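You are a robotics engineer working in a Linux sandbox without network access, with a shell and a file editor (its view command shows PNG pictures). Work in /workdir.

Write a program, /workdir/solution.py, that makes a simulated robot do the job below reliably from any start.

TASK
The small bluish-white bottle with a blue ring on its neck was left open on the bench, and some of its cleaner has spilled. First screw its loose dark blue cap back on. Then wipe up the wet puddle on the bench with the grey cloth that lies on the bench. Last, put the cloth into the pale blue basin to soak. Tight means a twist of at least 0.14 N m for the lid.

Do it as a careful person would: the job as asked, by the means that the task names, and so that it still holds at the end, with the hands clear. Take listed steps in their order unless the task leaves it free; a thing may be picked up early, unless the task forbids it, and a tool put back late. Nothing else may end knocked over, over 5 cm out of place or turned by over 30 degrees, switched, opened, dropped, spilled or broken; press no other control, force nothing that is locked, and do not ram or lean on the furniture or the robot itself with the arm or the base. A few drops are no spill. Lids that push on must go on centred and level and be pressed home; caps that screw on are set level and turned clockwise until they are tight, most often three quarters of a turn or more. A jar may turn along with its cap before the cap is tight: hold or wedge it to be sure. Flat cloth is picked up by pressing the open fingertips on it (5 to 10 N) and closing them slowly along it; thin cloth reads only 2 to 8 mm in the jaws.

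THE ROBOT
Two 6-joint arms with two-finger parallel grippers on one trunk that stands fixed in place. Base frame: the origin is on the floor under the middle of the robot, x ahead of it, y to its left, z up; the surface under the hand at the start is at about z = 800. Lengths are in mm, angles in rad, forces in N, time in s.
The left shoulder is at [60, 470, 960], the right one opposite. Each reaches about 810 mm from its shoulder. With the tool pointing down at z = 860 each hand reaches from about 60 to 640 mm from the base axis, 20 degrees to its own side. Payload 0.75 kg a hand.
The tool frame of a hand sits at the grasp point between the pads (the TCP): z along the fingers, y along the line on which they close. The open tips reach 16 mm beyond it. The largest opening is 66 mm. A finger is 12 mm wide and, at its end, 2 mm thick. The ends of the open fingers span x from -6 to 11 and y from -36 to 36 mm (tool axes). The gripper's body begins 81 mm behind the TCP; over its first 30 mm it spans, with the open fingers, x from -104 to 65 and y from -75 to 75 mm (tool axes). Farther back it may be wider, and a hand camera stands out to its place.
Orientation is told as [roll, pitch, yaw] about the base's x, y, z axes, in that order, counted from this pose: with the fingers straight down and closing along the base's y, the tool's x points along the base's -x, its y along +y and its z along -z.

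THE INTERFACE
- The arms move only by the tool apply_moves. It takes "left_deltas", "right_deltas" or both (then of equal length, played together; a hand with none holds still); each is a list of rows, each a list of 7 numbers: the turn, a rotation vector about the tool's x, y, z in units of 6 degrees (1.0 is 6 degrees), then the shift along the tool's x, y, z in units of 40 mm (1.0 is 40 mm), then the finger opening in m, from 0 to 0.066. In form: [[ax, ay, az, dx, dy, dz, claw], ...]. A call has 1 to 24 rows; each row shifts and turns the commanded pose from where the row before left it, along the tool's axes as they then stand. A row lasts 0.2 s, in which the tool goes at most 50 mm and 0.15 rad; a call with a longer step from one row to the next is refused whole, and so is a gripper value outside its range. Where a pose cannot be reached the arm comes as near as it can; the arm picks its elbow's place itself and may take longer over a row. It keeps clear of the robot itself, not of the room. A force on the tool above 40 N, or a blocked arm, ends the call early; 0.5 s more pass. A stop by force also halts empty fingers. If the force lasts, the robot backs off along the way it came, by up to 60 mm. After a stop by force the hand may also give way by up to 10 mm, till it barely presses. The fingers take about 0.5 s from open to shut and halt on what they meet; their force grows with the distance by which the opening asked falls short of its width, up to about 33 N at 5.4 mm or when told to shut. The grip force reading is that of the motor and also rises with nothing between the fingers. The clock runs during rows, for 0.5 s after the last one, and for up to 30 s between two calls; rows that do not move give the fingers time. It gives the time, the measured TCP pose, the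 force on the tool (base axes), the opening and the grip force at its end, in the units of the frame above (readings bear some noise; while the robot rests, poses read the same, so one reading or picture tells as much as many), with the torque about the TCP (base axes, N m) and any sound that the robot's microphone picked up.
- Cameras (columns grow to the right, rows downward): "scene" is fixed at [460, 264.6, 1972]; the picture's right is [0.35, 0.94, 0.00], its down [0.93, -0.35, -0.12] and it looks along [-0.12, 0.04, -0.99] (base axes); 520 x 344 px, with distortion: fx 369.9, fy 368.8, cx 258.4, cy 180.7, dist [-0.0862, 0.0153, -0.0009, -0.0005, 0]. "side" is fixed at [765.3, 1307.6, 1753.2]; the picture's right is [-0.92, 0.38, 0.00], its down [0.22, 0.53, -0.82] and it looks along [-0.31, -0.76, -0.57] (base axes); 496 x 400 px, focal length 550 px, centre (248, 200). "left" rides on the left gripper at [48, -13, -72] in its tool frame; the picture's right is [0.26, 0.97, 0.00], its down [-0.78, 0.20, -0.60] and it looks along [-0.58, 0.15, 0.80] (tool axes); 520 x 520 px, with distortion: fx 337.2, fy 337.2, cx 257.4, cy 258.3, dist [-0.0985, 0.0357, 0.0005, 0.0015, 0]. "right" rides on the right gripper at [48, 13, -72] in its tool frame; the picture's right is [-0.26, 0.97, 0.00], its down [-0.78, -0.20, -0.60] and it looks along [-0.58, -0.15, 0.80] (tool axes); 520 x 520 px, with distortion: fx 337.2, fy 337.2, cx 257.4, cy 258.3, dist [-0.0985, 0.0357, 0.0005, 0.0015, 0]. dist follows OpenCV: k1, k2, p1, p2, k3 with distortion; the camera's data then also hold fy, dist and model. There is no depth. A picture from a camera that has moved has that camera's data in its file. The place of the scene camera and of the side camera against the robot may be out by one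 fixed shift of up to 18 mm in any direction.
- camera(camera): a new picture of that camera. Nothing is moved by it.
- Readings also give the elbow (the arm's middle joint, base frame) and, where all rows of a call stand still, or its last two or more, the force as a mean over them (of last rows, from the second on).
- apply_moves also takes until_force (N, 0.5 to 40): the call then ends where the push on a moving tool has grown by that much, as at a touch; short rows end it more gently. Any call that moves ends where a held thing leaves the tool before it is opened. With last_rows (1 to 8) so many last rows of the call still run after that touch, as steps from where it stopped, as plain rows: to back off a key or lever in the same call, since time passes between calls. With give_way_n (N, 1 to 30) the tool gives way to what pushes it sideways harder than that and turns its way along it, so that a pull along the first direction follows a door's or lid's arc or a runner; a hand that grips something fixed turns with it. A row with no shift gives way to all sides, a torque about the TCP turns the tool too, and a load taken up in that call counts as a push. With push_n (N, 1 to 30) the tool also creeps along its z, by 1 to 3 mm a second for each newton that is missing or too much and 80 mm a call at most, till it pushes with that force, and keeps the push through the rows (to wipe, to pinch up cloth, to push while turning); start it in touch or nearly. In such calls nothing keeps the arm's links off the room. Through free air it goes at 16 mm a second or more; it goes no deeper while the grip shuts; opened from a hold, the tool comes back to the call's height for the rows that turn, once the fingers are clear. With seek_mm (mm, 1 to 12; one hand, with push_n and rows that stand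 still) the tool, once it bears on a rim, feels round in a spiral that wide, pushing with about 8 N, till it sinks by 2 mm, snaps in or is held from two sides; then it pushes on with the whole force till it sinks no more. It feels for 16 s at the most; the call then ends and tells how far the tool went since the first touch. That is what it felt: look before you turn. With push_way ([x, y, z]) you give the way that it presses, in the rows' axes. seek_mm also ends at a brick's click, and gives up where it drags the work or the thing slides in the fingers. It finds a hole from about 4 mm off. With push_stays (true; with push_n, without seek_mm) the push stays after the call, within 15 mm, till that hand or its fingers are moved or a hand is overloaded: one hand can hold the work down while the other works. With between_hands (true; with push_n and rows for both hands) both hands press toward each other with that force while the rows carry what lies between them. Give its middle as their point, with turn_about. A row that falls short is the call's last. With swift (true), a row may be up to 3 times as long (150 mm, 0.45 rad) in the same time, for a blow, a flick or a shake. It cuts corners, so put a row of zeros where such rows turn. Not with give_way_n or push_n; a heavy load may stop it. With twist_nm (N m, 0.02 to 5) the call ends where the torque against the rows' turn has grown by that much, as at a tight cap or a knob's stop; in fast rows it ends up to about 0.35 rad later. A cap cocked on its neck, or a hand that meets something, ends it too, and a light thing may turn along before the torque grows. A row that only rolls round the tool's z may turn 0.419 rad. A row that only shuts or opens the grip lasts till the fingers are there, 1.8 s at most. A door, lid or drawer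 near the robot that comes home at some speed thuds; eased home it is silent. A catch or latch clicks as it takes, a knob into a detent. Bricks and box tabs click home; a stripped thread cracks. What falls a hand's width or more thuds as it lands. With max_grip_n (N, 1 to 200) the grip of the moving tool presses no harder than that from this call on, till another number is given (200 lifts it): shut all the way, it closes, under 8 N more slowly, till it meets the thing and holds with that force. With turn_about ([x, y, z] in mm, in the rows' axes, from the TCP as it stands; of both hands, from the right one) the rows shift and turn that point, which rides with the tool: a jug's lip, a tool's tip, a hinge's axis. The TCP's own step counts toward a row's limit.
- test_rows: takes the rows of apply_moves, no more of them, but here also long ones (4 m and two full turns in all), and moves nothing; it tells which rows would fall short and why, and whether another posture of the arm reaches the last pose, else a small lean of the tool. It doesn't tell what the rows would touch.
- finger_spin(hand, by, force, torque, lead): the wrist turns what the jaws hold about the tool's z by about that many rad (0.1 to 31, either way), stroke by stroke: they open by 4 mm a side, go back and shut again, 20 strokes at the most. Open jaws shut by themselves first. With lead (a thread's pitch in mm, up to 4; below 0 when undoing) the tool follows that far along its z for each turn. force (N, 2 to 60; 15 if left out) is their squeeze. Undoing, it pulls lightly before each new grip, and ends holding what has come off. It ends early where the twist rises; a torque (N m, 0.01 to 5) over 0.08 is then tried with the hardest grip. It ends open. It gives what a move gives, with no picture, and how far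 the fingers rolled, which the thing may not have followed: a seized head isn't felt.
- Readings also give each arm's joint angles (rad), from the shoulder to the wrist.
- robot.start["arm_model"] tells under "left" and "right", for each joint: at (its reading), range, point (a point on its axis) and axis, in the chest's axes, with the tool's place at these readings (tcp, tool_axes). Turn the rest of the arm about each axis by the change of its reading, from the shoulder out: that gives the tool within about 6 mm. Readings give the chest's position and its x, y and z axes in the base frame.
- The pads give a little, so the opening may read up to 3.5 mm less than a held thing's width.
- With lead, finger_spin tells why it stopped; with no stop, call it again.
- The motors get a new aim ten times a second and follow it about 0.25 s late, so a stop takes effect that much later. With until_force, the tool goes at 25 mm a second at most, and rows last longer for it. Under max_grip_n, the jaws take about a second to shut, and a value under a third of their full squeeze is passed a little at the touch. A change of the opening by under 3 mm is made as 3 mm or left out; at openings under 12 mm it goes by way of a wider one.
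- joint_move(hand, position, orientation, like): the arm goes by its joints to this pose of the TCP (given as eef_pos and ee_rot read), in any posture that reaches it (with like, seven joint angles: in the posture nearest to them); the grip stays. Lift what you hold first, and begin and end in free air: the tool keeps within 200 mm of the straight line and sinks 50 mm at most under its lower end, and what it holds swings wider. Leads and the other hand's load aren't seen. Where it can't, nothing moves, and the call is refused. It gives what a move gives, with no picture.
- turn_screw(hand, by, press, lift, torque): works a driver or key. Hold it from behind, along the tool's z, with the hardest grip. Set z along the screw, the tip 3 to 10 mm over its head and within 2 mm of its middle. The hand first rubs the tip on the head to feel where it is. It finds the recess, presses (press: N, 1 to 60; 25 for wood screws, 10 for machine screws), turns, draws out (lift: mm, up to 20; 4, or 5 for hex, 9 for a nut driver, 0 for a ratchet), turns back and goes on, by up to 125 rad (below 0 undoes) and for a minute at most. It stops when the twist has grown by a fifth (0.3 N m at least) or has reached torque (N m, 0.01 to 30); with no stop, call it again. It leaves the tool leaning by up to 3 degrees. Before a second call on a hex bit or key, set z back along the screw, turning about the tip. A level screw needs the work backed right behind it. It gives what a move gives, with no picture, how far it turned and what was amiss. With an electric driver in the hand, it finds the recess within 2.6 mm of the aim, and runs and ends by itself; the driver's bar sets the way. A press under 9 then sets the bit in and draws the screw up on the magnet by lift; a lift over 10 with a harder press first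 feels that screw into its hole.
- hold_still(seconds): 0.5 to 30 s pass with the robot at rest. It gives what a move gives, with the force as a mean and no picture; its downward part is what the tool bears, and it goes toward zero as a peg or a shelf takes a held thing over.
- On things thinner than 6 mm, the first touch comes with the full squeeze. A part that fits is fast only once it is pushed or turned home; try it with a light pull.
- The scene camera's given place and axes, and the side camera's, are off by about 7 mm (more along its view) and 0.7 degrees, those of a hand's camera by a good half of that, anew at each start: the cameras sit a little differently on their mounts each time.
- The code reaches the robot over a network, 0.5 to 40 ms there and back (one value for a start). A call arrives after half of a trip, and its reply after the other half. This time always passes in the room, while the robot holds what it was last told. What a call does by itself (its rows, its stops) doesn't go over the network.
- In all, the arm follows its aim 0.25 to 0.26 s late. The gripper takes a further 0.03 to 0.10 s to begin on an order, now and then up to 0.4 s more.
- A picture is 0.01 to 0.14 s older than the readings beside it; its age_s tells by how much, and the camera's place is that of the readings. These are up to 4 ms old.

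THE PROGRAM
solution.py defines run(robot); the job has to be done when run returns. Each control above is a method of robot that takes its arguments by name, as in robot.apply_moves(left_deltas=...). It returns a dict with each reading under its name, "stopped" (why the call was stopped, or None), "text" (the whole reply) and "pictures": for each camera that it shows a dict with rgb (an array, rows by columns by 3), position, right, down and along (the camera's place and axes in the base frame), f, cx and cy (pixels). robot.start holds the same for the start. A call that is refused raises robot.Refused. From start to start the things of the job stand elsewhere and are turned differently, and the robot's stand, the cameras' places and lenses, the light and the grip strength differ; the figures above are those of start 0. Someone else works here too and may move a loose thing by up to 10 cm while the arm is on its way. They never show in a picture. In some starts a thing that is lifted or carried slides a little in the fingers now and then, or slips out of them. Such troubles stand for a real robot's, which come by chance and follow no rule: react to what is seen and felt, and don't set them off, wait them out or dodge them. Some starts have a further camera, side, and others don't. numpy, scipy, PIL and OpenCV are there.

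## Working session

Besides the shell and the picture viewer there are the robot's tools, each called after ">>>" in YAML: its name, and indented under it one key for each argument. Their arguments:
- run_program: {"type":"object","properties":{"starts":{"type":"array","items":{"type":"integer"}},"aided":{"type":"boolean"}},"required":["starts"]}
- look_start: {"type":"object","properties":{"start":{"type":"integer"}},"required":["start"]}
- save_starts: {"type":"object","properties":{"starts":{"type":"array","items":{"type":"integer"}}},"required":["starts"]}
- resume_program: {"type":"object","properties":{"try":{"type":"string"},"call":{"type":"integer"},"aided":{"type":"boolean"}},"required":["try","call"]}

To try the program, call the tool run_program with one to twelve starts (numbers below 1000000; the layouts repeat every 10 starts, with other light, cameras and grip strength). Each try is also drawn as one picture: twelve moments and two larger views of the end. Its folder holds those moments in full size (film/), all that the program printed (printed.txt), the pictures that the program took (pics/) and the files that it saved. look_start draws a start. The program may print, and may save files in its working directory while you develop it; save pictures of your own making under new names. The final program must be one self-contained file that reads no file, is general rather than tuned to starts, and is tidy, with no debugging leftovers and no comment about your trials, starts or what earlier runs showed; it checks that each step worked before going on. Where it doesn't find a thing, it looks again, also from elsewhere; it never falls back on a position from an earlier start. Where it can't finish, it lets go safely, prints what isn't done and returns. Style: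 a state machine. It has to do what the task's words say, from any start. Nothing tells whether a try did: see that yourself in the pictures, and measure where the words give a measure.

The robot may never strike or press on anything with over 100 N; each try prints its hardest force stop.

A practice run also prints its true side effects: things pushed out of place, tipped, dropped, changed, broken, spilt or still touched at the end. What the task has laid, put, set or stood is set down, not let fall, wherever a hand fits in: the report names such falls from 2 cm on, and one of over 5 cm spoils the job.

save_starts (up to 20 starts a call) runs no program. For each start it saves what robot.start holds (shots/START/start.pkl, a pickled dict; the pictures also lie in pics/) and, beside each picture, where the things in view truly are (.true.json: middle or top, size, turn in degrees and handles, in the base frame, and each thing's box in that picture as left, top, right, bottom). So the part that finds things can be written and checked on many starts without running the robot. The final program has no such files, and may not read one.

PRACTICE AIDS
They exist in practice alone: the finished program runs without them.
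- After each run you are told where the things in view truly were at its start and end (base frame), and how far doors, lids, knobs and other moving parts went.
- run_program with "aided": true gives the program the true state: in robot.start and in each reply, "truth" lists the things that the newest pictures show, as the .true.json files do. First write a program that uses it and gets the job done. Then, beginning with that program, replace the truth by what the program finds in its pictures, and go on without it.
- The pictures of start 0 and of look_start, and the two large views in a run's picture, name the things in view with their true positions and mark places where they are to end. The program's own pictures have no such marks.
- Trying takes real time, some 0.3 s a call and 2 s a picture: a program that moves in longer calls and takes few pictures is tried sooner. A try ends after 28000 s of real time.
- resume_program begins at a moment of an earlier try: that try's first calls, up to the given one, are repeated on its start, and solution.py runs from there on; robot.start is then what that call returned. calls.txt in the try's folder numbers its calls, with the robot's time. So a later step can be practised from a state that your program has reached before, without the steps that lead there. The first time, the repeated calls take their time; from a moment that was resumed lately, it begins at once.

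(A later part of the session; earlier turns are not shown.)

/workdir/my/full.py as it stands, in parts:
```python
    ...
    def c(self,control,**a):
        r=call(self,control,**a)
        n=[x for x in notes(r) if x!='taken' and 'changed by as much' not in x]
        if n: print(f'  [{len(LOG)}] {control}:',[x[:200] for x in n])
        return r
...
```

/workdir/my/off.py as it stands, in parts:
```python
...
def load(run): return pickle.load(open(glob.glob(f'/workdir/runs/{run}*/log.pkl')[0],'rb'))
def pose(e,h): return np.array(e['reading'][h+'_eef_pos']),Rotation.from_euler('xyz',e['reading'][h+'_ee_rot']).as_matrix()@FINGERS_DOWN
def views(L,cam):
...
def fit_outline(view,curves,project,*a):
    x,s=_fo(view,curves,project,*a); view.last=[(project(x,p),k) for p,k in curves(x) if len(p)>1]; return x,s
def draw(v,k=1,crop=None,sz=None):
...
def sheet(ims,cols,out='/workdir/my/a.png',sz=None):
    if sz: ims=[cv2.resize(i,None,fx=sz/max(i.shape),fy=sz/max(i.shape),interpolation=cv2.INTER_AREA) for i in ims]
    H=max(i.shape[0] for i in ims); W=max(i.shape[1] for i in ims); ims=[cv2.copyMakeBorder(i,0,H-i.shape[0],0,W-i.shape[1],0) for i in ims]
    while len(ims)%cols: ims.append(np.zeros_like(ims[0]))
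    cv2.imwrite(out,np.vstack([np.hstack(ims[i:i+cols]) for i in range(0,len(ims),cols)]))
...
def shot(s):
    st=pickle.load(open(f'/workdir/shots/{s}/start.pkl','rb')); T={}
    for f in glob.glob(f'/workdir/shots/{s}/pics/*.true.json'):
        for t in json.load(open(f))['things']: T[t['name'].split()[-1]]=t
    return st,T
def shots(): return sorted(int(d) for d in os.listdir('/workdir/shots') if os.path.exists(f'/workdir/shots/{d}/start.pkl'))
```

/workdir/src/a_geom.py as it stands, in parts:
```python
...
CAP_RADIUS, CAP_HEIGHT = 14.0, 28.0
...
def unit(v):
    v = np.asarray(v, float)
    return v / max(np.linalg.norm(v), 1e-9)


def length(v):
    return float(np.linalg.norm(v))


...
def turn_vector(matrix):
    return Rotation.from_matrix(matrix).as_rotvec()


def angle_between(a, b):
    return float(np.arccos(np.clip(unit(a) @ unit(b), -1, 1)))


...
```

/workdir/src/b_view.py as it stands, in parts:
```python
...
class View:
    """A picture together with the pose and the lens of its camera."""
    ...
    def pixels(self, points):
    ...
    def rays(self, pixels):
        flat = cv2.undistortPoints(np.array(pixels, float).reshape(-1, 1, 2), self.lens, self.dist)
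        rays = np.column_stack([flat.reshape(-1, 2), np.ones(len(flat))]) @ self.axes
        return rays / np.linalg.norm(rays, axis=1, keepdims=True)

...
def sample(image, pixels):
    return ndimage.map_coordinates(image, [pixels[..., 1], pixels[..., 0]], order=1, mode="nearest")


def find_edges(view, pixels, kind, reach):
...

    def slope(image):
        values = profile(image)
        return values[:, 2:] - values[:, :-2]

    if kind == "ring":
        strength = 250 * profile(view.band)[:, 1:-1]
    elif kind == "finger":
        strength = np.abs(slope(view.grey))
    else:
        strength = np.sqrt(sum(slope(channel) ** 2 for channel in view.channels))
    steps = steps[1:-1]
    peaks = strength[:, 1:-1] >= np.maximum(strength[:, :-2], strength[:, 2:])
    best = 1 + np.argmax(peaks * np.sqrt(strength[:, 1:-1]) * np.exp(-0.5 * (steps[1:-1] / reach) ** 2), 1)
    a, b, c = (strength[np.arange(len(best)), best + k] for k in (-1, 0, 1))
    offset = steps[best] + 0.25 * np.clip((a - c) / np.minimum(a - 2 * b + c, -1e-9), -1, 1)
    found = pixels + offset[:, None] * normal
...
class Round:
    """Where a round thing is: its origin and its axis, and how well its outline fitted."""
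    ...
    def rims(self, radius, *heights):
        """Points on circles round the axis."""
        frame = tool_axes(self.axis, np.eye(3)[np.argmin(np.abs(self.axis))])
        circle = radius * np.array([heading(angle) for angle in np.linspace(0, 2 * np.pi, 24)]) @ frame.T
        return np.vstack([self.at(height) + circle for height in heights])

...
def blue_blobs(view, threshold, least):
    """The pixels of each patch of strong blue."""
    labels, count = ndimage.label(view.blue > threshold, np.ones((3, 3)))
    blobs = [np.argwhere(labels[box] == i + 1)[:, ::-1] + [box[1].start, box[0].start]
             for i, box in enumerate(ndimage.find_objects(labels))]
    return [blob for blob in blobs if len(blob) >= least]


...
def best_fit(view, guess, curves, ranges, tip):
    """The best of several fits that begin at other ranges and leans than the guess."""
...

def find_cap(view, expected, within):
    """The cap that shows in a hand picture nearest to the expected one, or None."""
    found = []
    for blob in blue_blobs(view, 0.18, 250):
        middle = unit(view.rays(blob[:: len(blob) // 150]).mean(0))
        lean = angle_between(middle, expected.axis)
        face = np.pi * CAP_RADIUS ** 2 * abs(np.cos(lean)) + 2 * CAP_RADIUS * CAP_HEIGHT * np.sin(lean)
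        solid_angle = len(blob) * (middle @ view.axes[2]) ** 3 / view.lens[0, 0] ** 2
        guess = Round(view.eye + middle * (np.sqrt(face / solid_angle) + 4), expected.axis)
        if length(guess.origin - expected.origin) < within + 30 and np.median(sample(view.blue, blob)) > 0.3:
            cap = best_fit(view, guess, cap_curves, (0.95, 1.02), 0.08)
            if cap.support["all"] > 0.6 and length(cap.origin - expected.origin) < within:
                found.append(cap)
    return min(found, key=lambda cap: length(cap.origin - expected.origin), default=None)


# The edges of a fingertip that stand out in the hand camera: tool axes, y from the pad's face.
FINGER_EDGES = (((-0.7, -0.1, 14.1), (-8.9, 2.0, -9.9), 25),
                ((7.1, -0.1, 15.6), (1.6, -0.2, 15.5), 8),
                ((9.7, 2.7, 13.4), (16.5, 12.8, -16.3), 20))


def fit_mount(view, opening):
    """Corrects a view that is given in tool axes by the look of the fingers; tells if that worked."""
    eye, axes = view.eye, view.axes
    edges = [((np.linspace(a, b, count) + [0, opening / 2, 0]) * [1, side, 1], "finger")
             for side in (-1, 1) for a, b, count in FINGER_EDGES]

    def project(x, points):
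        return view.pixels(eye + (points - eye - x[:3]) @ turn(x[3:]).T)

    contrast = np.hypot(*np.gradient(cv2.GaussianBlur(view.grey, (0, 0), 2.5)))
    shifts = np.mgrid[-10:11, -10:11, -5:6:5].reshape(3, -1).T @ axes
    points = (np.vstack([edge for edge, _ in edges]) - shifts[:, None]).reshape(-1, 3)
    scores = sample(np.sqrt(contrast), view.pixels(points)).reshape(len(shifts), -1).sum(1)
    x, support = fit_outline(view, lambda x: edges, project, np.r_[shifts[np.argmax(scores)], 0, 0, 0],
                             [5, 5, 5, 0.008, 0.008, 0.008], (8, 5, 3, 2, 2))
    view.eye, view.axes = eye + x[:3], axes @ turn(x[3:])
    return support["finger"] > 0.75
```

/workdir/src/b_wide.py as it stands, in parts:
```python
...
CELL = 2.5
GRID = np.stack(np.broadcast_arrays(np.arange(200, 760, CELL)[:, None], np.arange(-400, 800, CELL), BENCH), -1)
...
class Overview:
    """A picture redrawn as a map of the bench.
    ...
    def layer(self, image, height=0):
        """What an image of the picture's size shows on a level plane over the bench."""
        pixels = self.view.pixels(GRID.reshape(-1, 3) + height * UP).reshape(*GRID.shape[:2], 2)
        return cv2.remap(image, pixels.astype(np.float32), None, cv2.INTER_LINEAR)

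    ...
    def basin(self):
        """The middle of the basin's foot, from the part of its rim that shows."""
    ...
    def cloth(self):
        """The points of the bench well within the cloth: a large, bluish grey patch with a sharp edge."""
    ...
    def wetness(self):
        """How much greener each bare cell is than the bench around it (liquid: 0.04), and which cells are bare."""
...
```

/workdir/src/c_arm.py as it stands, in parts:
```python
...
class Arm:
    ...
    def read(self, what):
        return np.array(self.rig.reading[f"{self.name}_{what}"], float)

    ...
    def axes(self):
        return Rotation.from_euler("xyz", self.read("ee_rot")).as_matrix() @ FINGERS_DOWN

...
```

View /workdir/my/a.png

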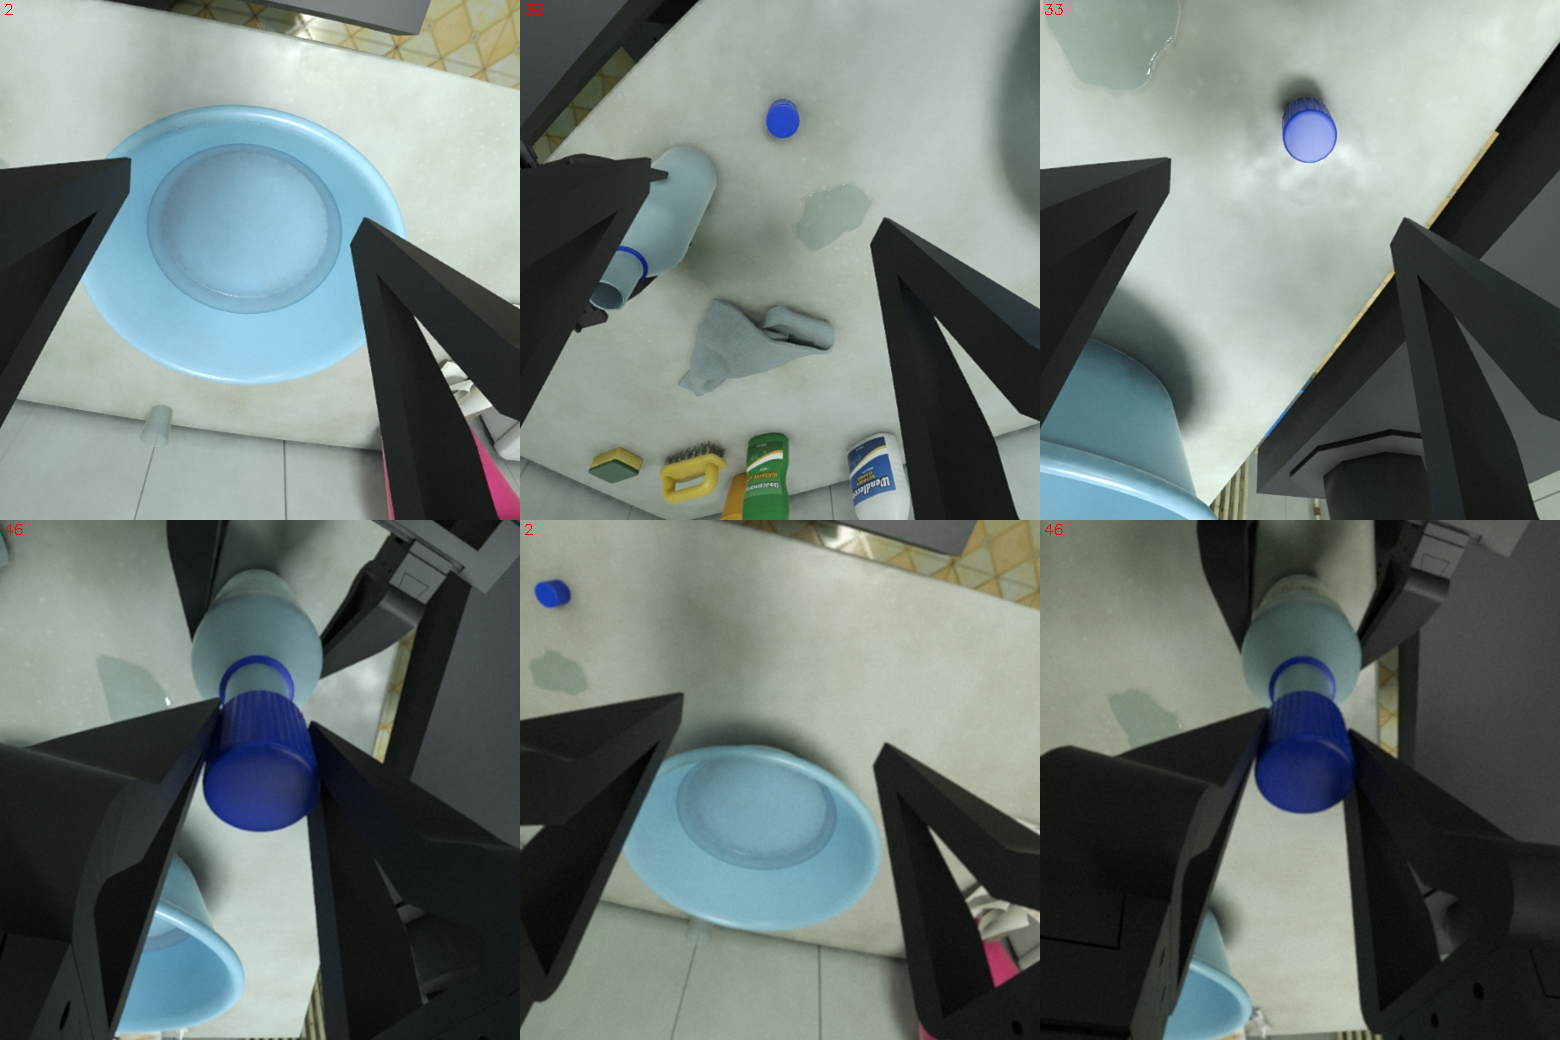

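```bash
cd /workdir && cat > my/c3.py <<'E'
exec(open('/workdir/my/off.py').read())
ims=[]
for s in '1 2 4 5 6 7 8 9'.split():
    L=load('016_start'+s); m=L[-1]['mounts']
    for cam in('left','right'):
        e=[e for e in L if e['pictures'] and cam in e['pictures']][0]
        v=View(e['pictures'][cam]); tcp,ax=pose(e,cam)
        v.eye, v.axes = ax.T @ (v.eye - tcp), v.axes @ ax; e0,a0=v.eye,v.axes
        ok=fit_mount(v,min(e['reading'][cam+'_opening'],66))
        print(s,cam,ok,e0,v.eye-e0,np.degrees(turn_vector(a0.T@v.axes)),round(v.lens[0,0]),e['reading'][cam+'_opening'])
        if s in '126': ims.append(draw(v))
sheet(ims,3)
E
python3 my/c3.py
```

```text
1 left True [ 48.5 -12.3 -72. ] [-1.   1.3 -4.9] [-0.1  0.2  0.1] 337 65.9
1 right True [ 47.9  13.3 -72.9] [-2.8  0.8 -2. ] [ 0.3  0.1 -0.3] 337 65.9
2 left True [ 48.4 -12.  -71.8] [-0.9  3.3  3. ] [-0.2  0.1  0.4] 337 66.1
2 right True [ 48.   13.4 -72.9] [-0.7  0.5  1.1] [ 0.3  0.1 -0.2] 337 66.1
4 left True [ 48.5 -12.5 -71.7] [-2.6  2.9  2.3] [-0.1  0.5  0.2] 337 66.0
4 right True [ 48.   13.3 -72.8] [-3.9 -4.1  2.7] [-0.1  0.3  0.1] 337 66.0
5 left True [ 48.5 -12.3 -71.8] [-0.3 -0.9 -0.2] [ 0.1 -0.  -0.2] 337 66.0
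5 right True [ 47.7  13.5 -72.8] [1.4 3.3 2.1] [ 0.4 -0.  -0.6] 337 66.0
6 left True [ 45.7 -11.8 -69.1] [ 6.8 -0.6 -4.1] [ 0.2  0.  -0.8] 337 66.0
6 right True [ 47.9  13.5 -73.2] [ 1.   0.3 -5. ] [ 0.3  0.  -0.5] 337 66.0
7 left True [ 48.3 -12.5 -72. ] [-0.8 -0.3  0.3] [-0.1  0.4  0.3] 337 66.0
7 right True [ 47.9  13.4 -73.5] [ 3.   3.9 -3.8] [ 0.1  0.  -0.2] 337 66.0
8 left True [ 47.9 -12.5 -71.7] [ 1.9  1.6 -3.5] [-0.2 -0.1  0.3] 337 66.0
8 right True [ 48.1  13.6 -73. ] [ 2.1  1.2 -4.2] [ 0.4 -0.  -0.4] 337 66.0
9 left True [ 48.5 -12.1 -72.3] [-2.4 -1.5  3.1] [-0.4  0.1  0.8] 337 66.0
9 right True [ 48.1  13.2 -72.8] [ 0.4 -1.9 -0.2] [-0.  -0.1 -0. ] 337 66.0
```

View /workdir/my/a.png

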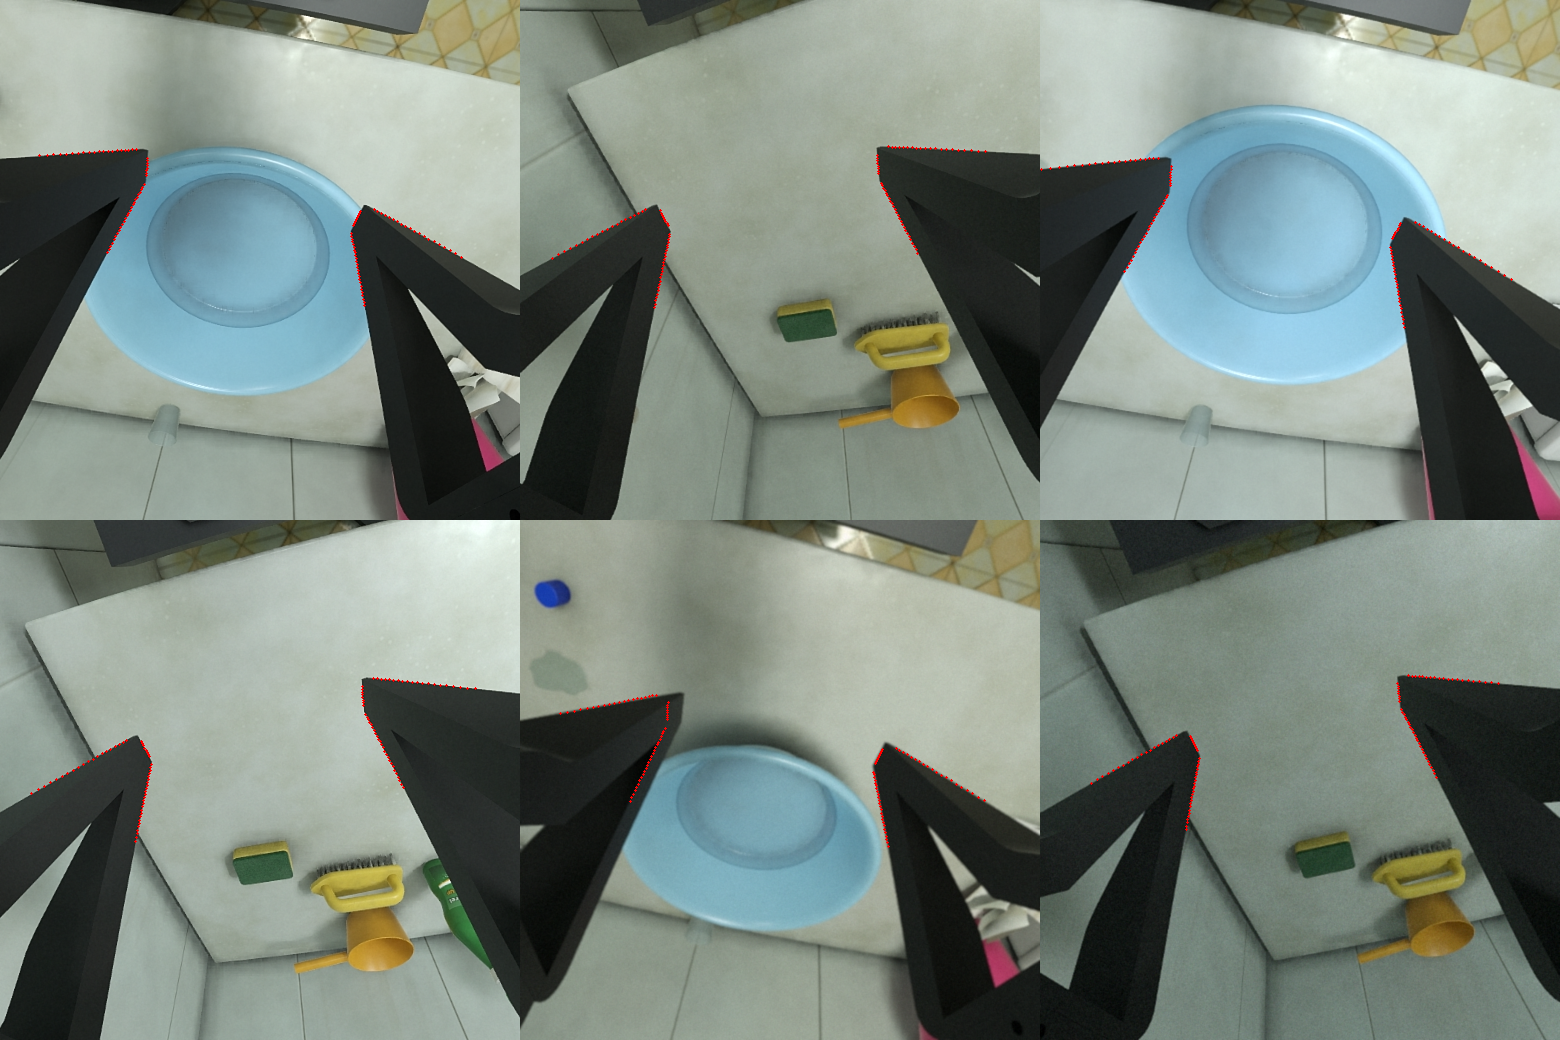

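```bash
cd /workdir && cat > my/c4.py <<'E'
exec(open('/workdir/my/off.py').read())
ims=[]
for s in sys.argv[1:]:
    L=load(s); V=views(L,'scene')
    for v in (V[0],V[-1]):
        o=Overview(v); im=o.layer(v.rgb)[10:170,120:280]
        w,b=o.wetness(); w=w[10:170,120:280]
        ims.append(cv2.resize(im[...,::-1].astype(np.uint8),None,fx=1.6,fy=1.6))
        ims.append(cv2.resize(cv2.cvtColor(np.clip(128+w*3000,0,255).astype(np.uint8),cv2.COLOR_GRAY2BGR),None,fx=1.6,fy=1.6))
sheet(ims,4)
ims=[]
for s in sys.argv[1:]:
    L=load(s); v=views(L,'left')[-1]; o=Overview(v); c=o.cloth()
    T={t['name'].split()[-1]:t for t in v.e['reading'].get('truth',[])}
    print(s,v.i,None if c is None else (c.mean(0),len(c)),T['cloth']['centre'])
    v.last=[] if c is None else [(v.pixels(c[::5]),'')]
    ims.append(draw(v))
sheet(ims,3,'/workdir/my/b.png')
E
python3 my/c4.py 015 016_start1 016_start6 016_start7 016_start8 016_start9
```

```text
015 72 (array([527.6, -22.7, 815. ]), 1263) [519.0, -43.0, 818.0]
016_start1 173 (array([ 524. , -131.9,  815. ]), 1743) [519.0, -93.0, 818.0]
016_start6 74 (array([521.3, -23.7, 815. ]), 1555) [519.0, -43.0, 818.0]
016_start7 75 (array([ 526.5, -125.9,  815. ]), 1276) [519.0, -93.0, 818.0]
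016_start8 75 (array([ 523.8, -100.8,  815. ]), 2176) [519.0, -93.0, 818.0]
016_start9 76 (array([570.8, -43.8, 815. ]), 1939) [569.0, -43.0, 818.0]
```

View /workdir/my/a.png

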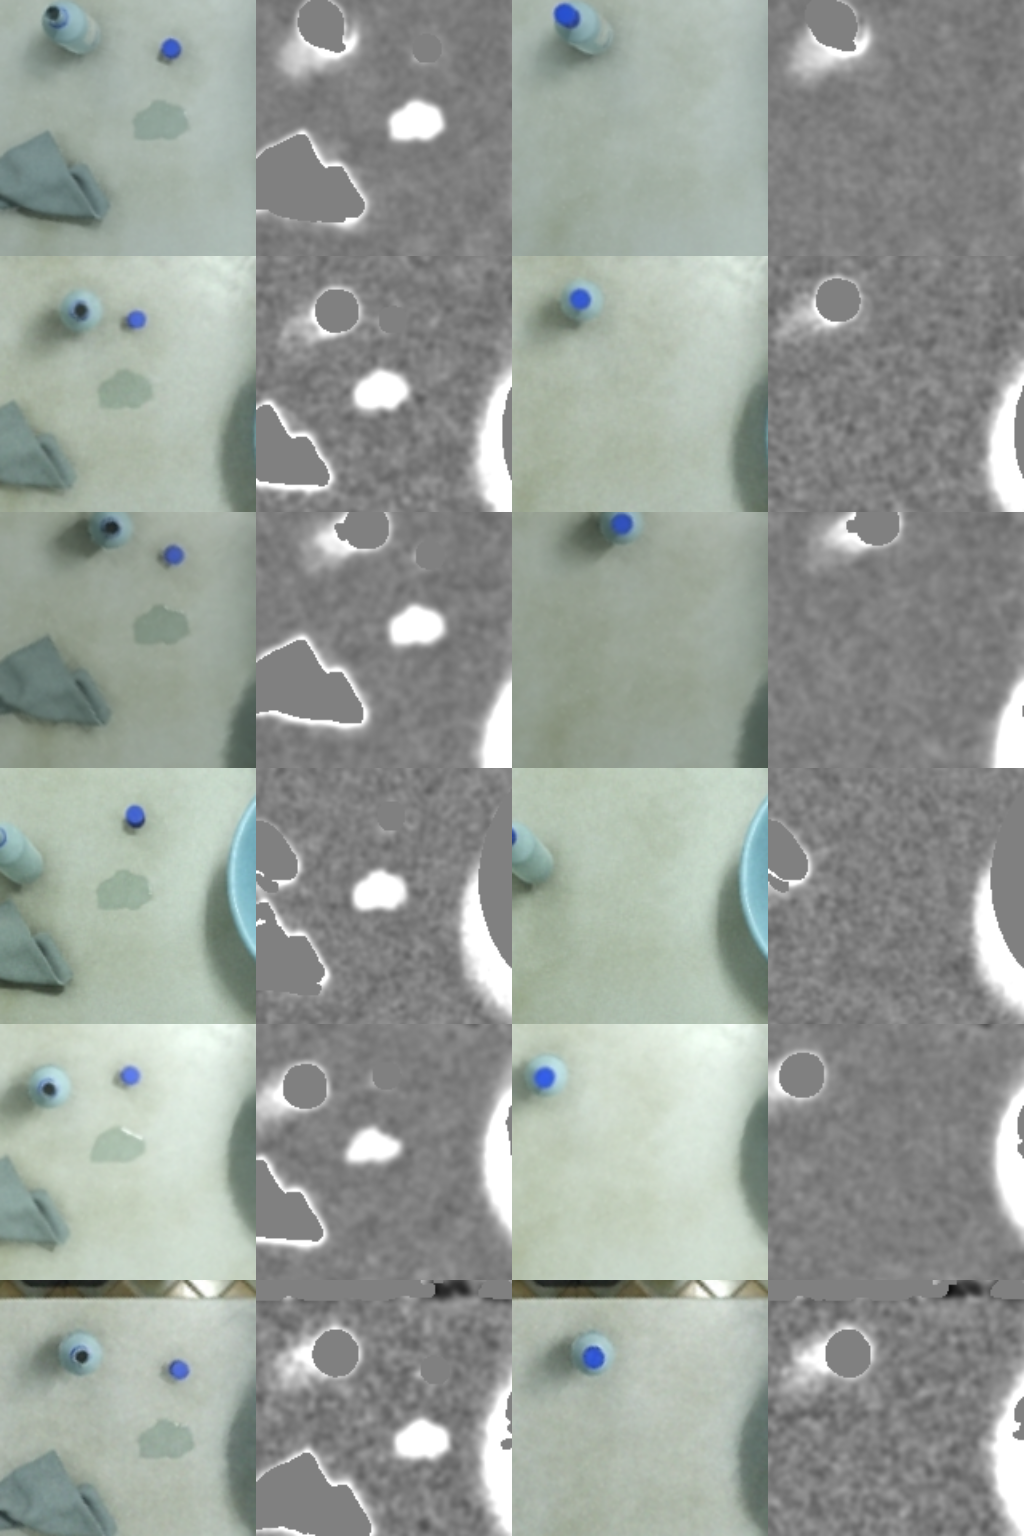

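View /workdir/my/b.png

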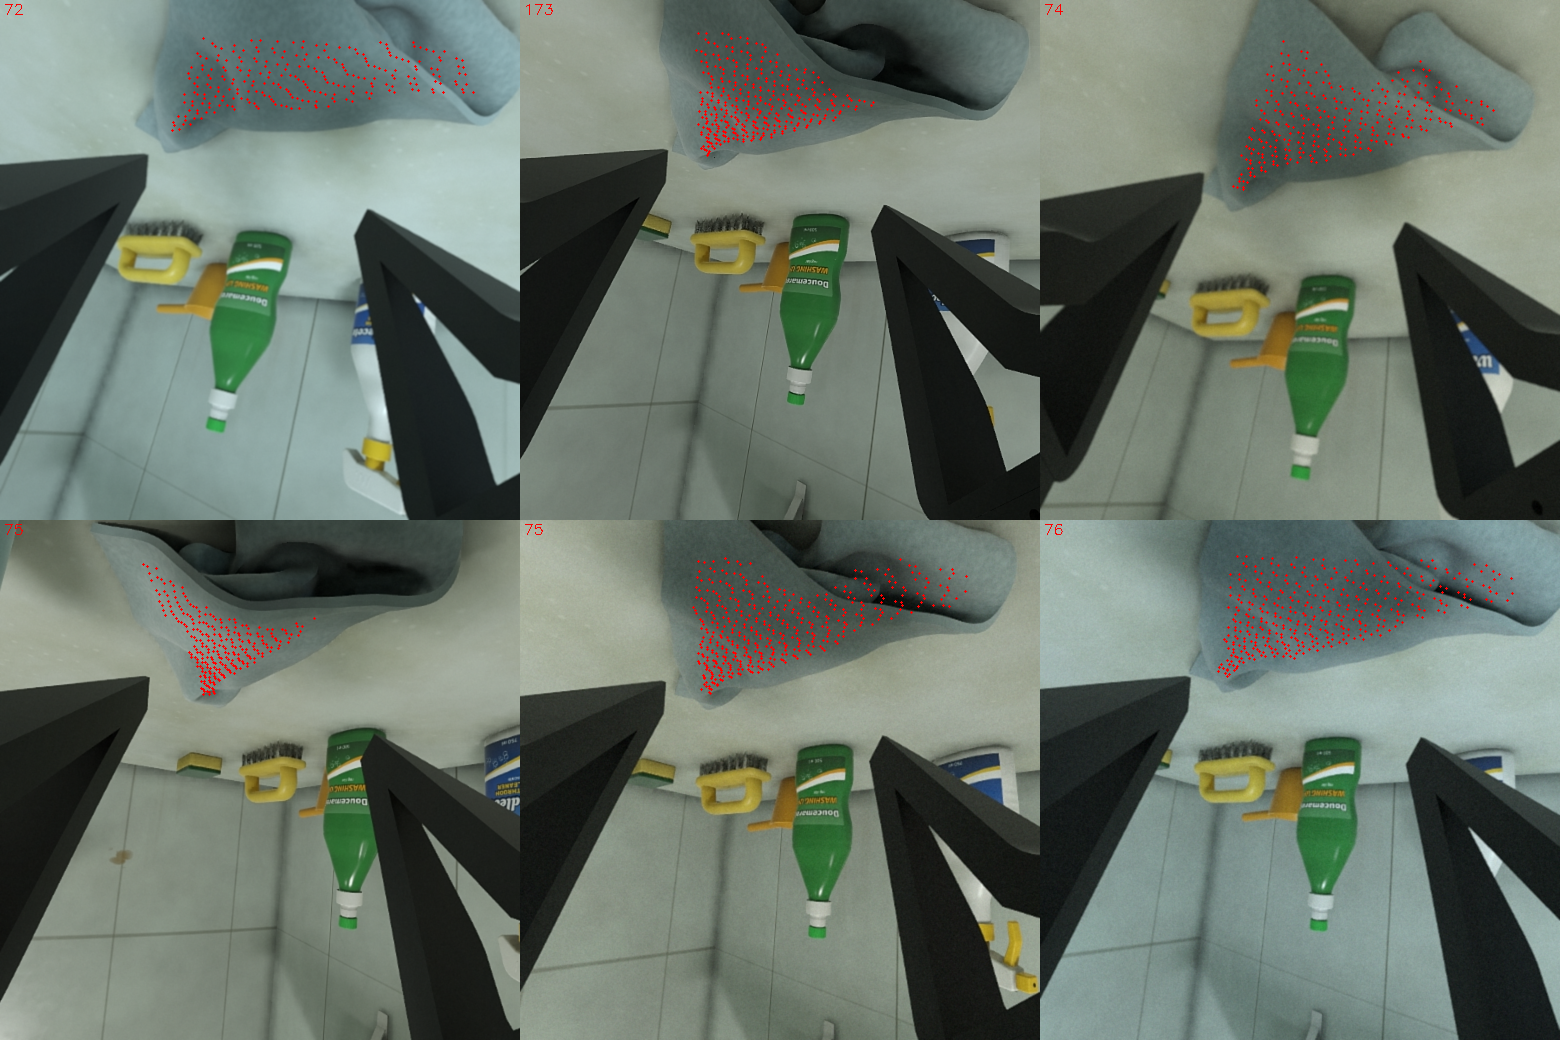

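```bash
cd /workdir && cp -r src my/src_v1 && python3 - <<'E'
import re
p='src/b_view.py'; s=open(p).read()
a=s.index('def find_cap'); b=s.index('# The edges of a fingertip')
s=s[:a]+'''def find_cap(view, expected, within):
    """The cap that shows in a hand picture near the expected one, or None."""
    guesses = [expected]
    for blob in blue_blobs(view, 0.18, 150):
        hull = cv2.convexHull(blob.astype(np.float32))
        middle = unit(view.rays((blob.min(0) + blob.max(0)) / 2)[0])
        lean = angle_between(middle, expected.axis)
        face = np.pi * CAP_RADIUS ** 2 * abs(np.cos(lean)) + 2 * CAP_RADIUS * CAP_HEIGHT * np.sin(lean)
        solid_angle = max(cv2.contourArea(hull), 1) * (middle @ view.axes[2]) ** 3 / view.lens[0, 0] ** 2
        guesses.append(Round(view.eye + middle * (np.sqrt(face / solid_angle) + 4), expected.axis))
    found = []
    for guess in guesses:
        if length(guess.origin - expected.origin) < within + 30:
            cap = best_fit(view, guess, cap_curves, (0.95, 1.02), 0.08)
            blue = sample(view.blue, view.pixels(cap.rims(CAP_RADIUS - 2, -12, 0, 12)))
            if (cap.support["all"] > 0.6 and length(cap.origin - expected.origin) < within
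                    and blue.mean() > 0.15 and np.percentile(blue, 85) > 0.3):
                found.append(cap)
    return max(found, key=lambda cap: cap.support["all"], default=None)


'''+s[b:]
s=s.replace("shifts = np.mgrid[-10:11, -10:11, -5:6:5].reshape(3, -1).T @ axes","shifts = np.mgrid[-14:15, -14:15, -15:16:3].reshape(3, -1).T @ axes")
s=s.replace("strength = np.abs(slope(view.grey))","strength = np.abs(slope(view.grey)) / 3")
s=s.replace('''    x, support = fit_outline(view, lambda x: edges, project, np.r_[shifts[np.argmax(scores)], 0, 0, 0],''','''    x, support = fit_outline(view, lambda x: edges, project, np.r_[shifts[np.argmax(scores)], 0, 0, 0],''')
s=s.replace('return support["finger"] > 0.75','view.s=support["finger"]\n    return support["finger"] > 0.85')
open(p,'w').write(s)
E
cat > my/c5.py <<'E'
exec(open('/workdir/my/off.py').read())
import time
ims=[]
def one(tag,pic,e,cam):
    v=View(pic); tcp,ax=pose(e,cam)
    v.eye, v.axes = ax.T @ (v.eye - tcp), v.axes @ ax; e0,a0=v.eye,v.axes
    t=time.time(); ok=fit_mount(v,min(e['reading'][cam+'_opening'],66)); v.i=f'{tag} {v.s:.2f}'
    if v.s<0.95 or length(v.eye-e0)>8: print(tag,cam,ok,round(v.s,2),v.eye-e0,np.degrees(turn_vector(a0.T@v.axes)),round(time.time()-t,2)); ims.append(draw(v))
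for s in '1 2 4 5 6 7 8 9'.split():
    L=load('016_start'+s)
    for cam in('left','right'):
        e=[e for e in L if e['pictures'] and cam in e['pictures']][0]; one('r'+s,e['pictures'][cam],e,cam)
for s in shots():
    st,T=shot(s)
    for cam in('left','right'): one(s,st['pictures'][cam],dict(reading=st),cam)
sheet(ims[:20],5,sz=330)
E
python3 my/c5.py
```

```text
r6 left True 0.99 [  8.6  -3.8 -11. ] [-0.2 -0.1  0.2] 0.09
5 right True 0.92 [1.2 3.3 2.3] [ 0.3  0.  -0.6] 0.08
6 left True 1.0 [  8.4  -3.6 -11.5] [-0.1 -0.2  0.1] 0.08
12 left True 1.0 [ 3.6 -5.1 -7.2] [-0.2 -0.1  0.3] 0.09
25 right True 0.91 [1.  2.5 4.2] [ 0.1 -0.1 -0.1] 0.09
26 left True 0.99 [ 5.7 -0.  -6.5] [ 0.2 -0.2 -0.3] 0.09
29 right True 0.98 [-1.7 -3.4  7.2] [-0.2 -0.2 -0.2] 0.09
30 left True 1.0 [  3.2  -3.1 -10.8] [-0.1 -0.1  0.1] 0.08
36 left True 0.99 [  5.6  -1.6 -10.5] [-0.  -0.2 -0.1] 0.09
41 right True 0.97 [-5.1 -6.3  7.6] [ 0.3  0.2 -0.6] 0.08
```

View /workdir/my/a.png

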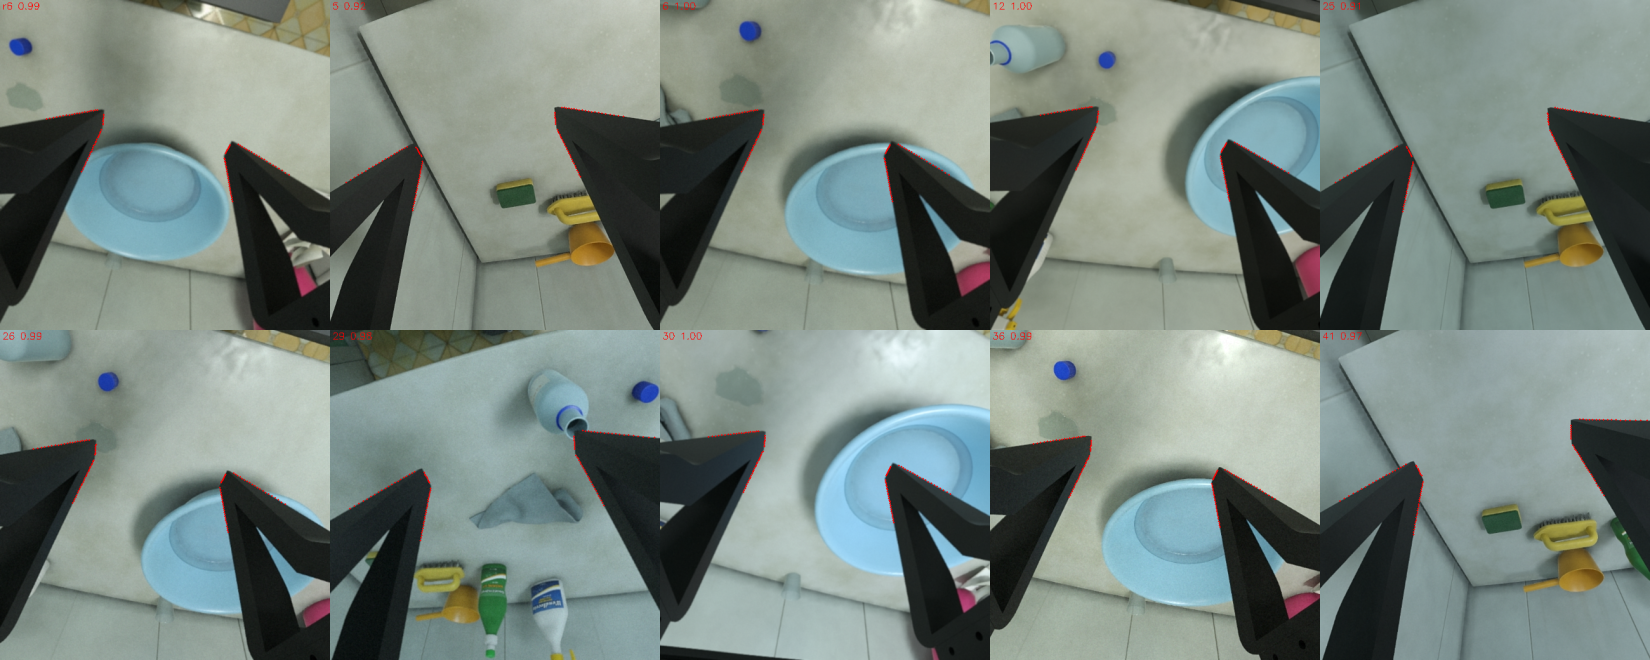

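```bash
cd /workdir && cat > my/c6.py <<'E'
exec(open('/workdir/my/off.py').read())
ims=[]
for s in sys.argv[1:]:
    L=load(s); V=views(L,'scene')
    for v in (V[0],V[-1],views(L,'left')[0]):
        o=Overview(v); b=o.basin()
        if v is not V[0] and v is not V[-1]: b=b0
        b0=b
        if b is None: print(s,'no basin'); continue
        i,j=((b[:2]-GRID[0,0,:2])/CELL).astype(int)
        cut=lambda a: np.pad(a,[(90,90),(90,90)]+[(0,0)]*(a.ndim-2))[i:i+180,j:j+180]
        ims.append(cut(o.layer(v.rgb,25))[...,::-1].astype(np.uint8))
        t=o.layer(o.tones,25)
        ims.append(cut(np.dstack([np.clip(t[...,2]*400,0,255),np.clip(t[...,1]*600,0,255),np.clip(-t[...,0]*400,0,255)])).astype(np.uint8))
        print(s,v.i,np.round(np.median(cut(t)[75:105,75:105].reshape(-1,3),0)*100))
sheet(ims,6,sz=260)
E
python3 my/c6.py 015 016_start1 016_start6 016_start7 016_start8 016_start9
```

```text
015 5 [ 7. 21. 36.]
015 98 [-17.  11.  17.]
015 2 [ 0. 24. 39.]
016_start1 5 [-7. 25. 42.]
016_start1 201 [-34.  12.  18.]
016_start1 2 [-30.  26.  42.]
016_start6 5 [ 1. 26. 43.]
016_start6 100 [-36.  14.  23.]
016_start6 2 [-10.  27.  43.]
016_start7 5 [23.  2. 12.]
016_start7 104 [-36.  12.  18.]
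016_start7 2 [-13.  26.  42.]
016_start8 5 [ 1. 24. 41.]
016_start8 100 [-27.  11.  17.]
016_start8 2 [-14.  25.  40.]
016_start9 5 [ 4. 24. 41.]
016_start9 103 [-27.  11.  18.]
016_start9 2 [-4. 26. 41.]
```

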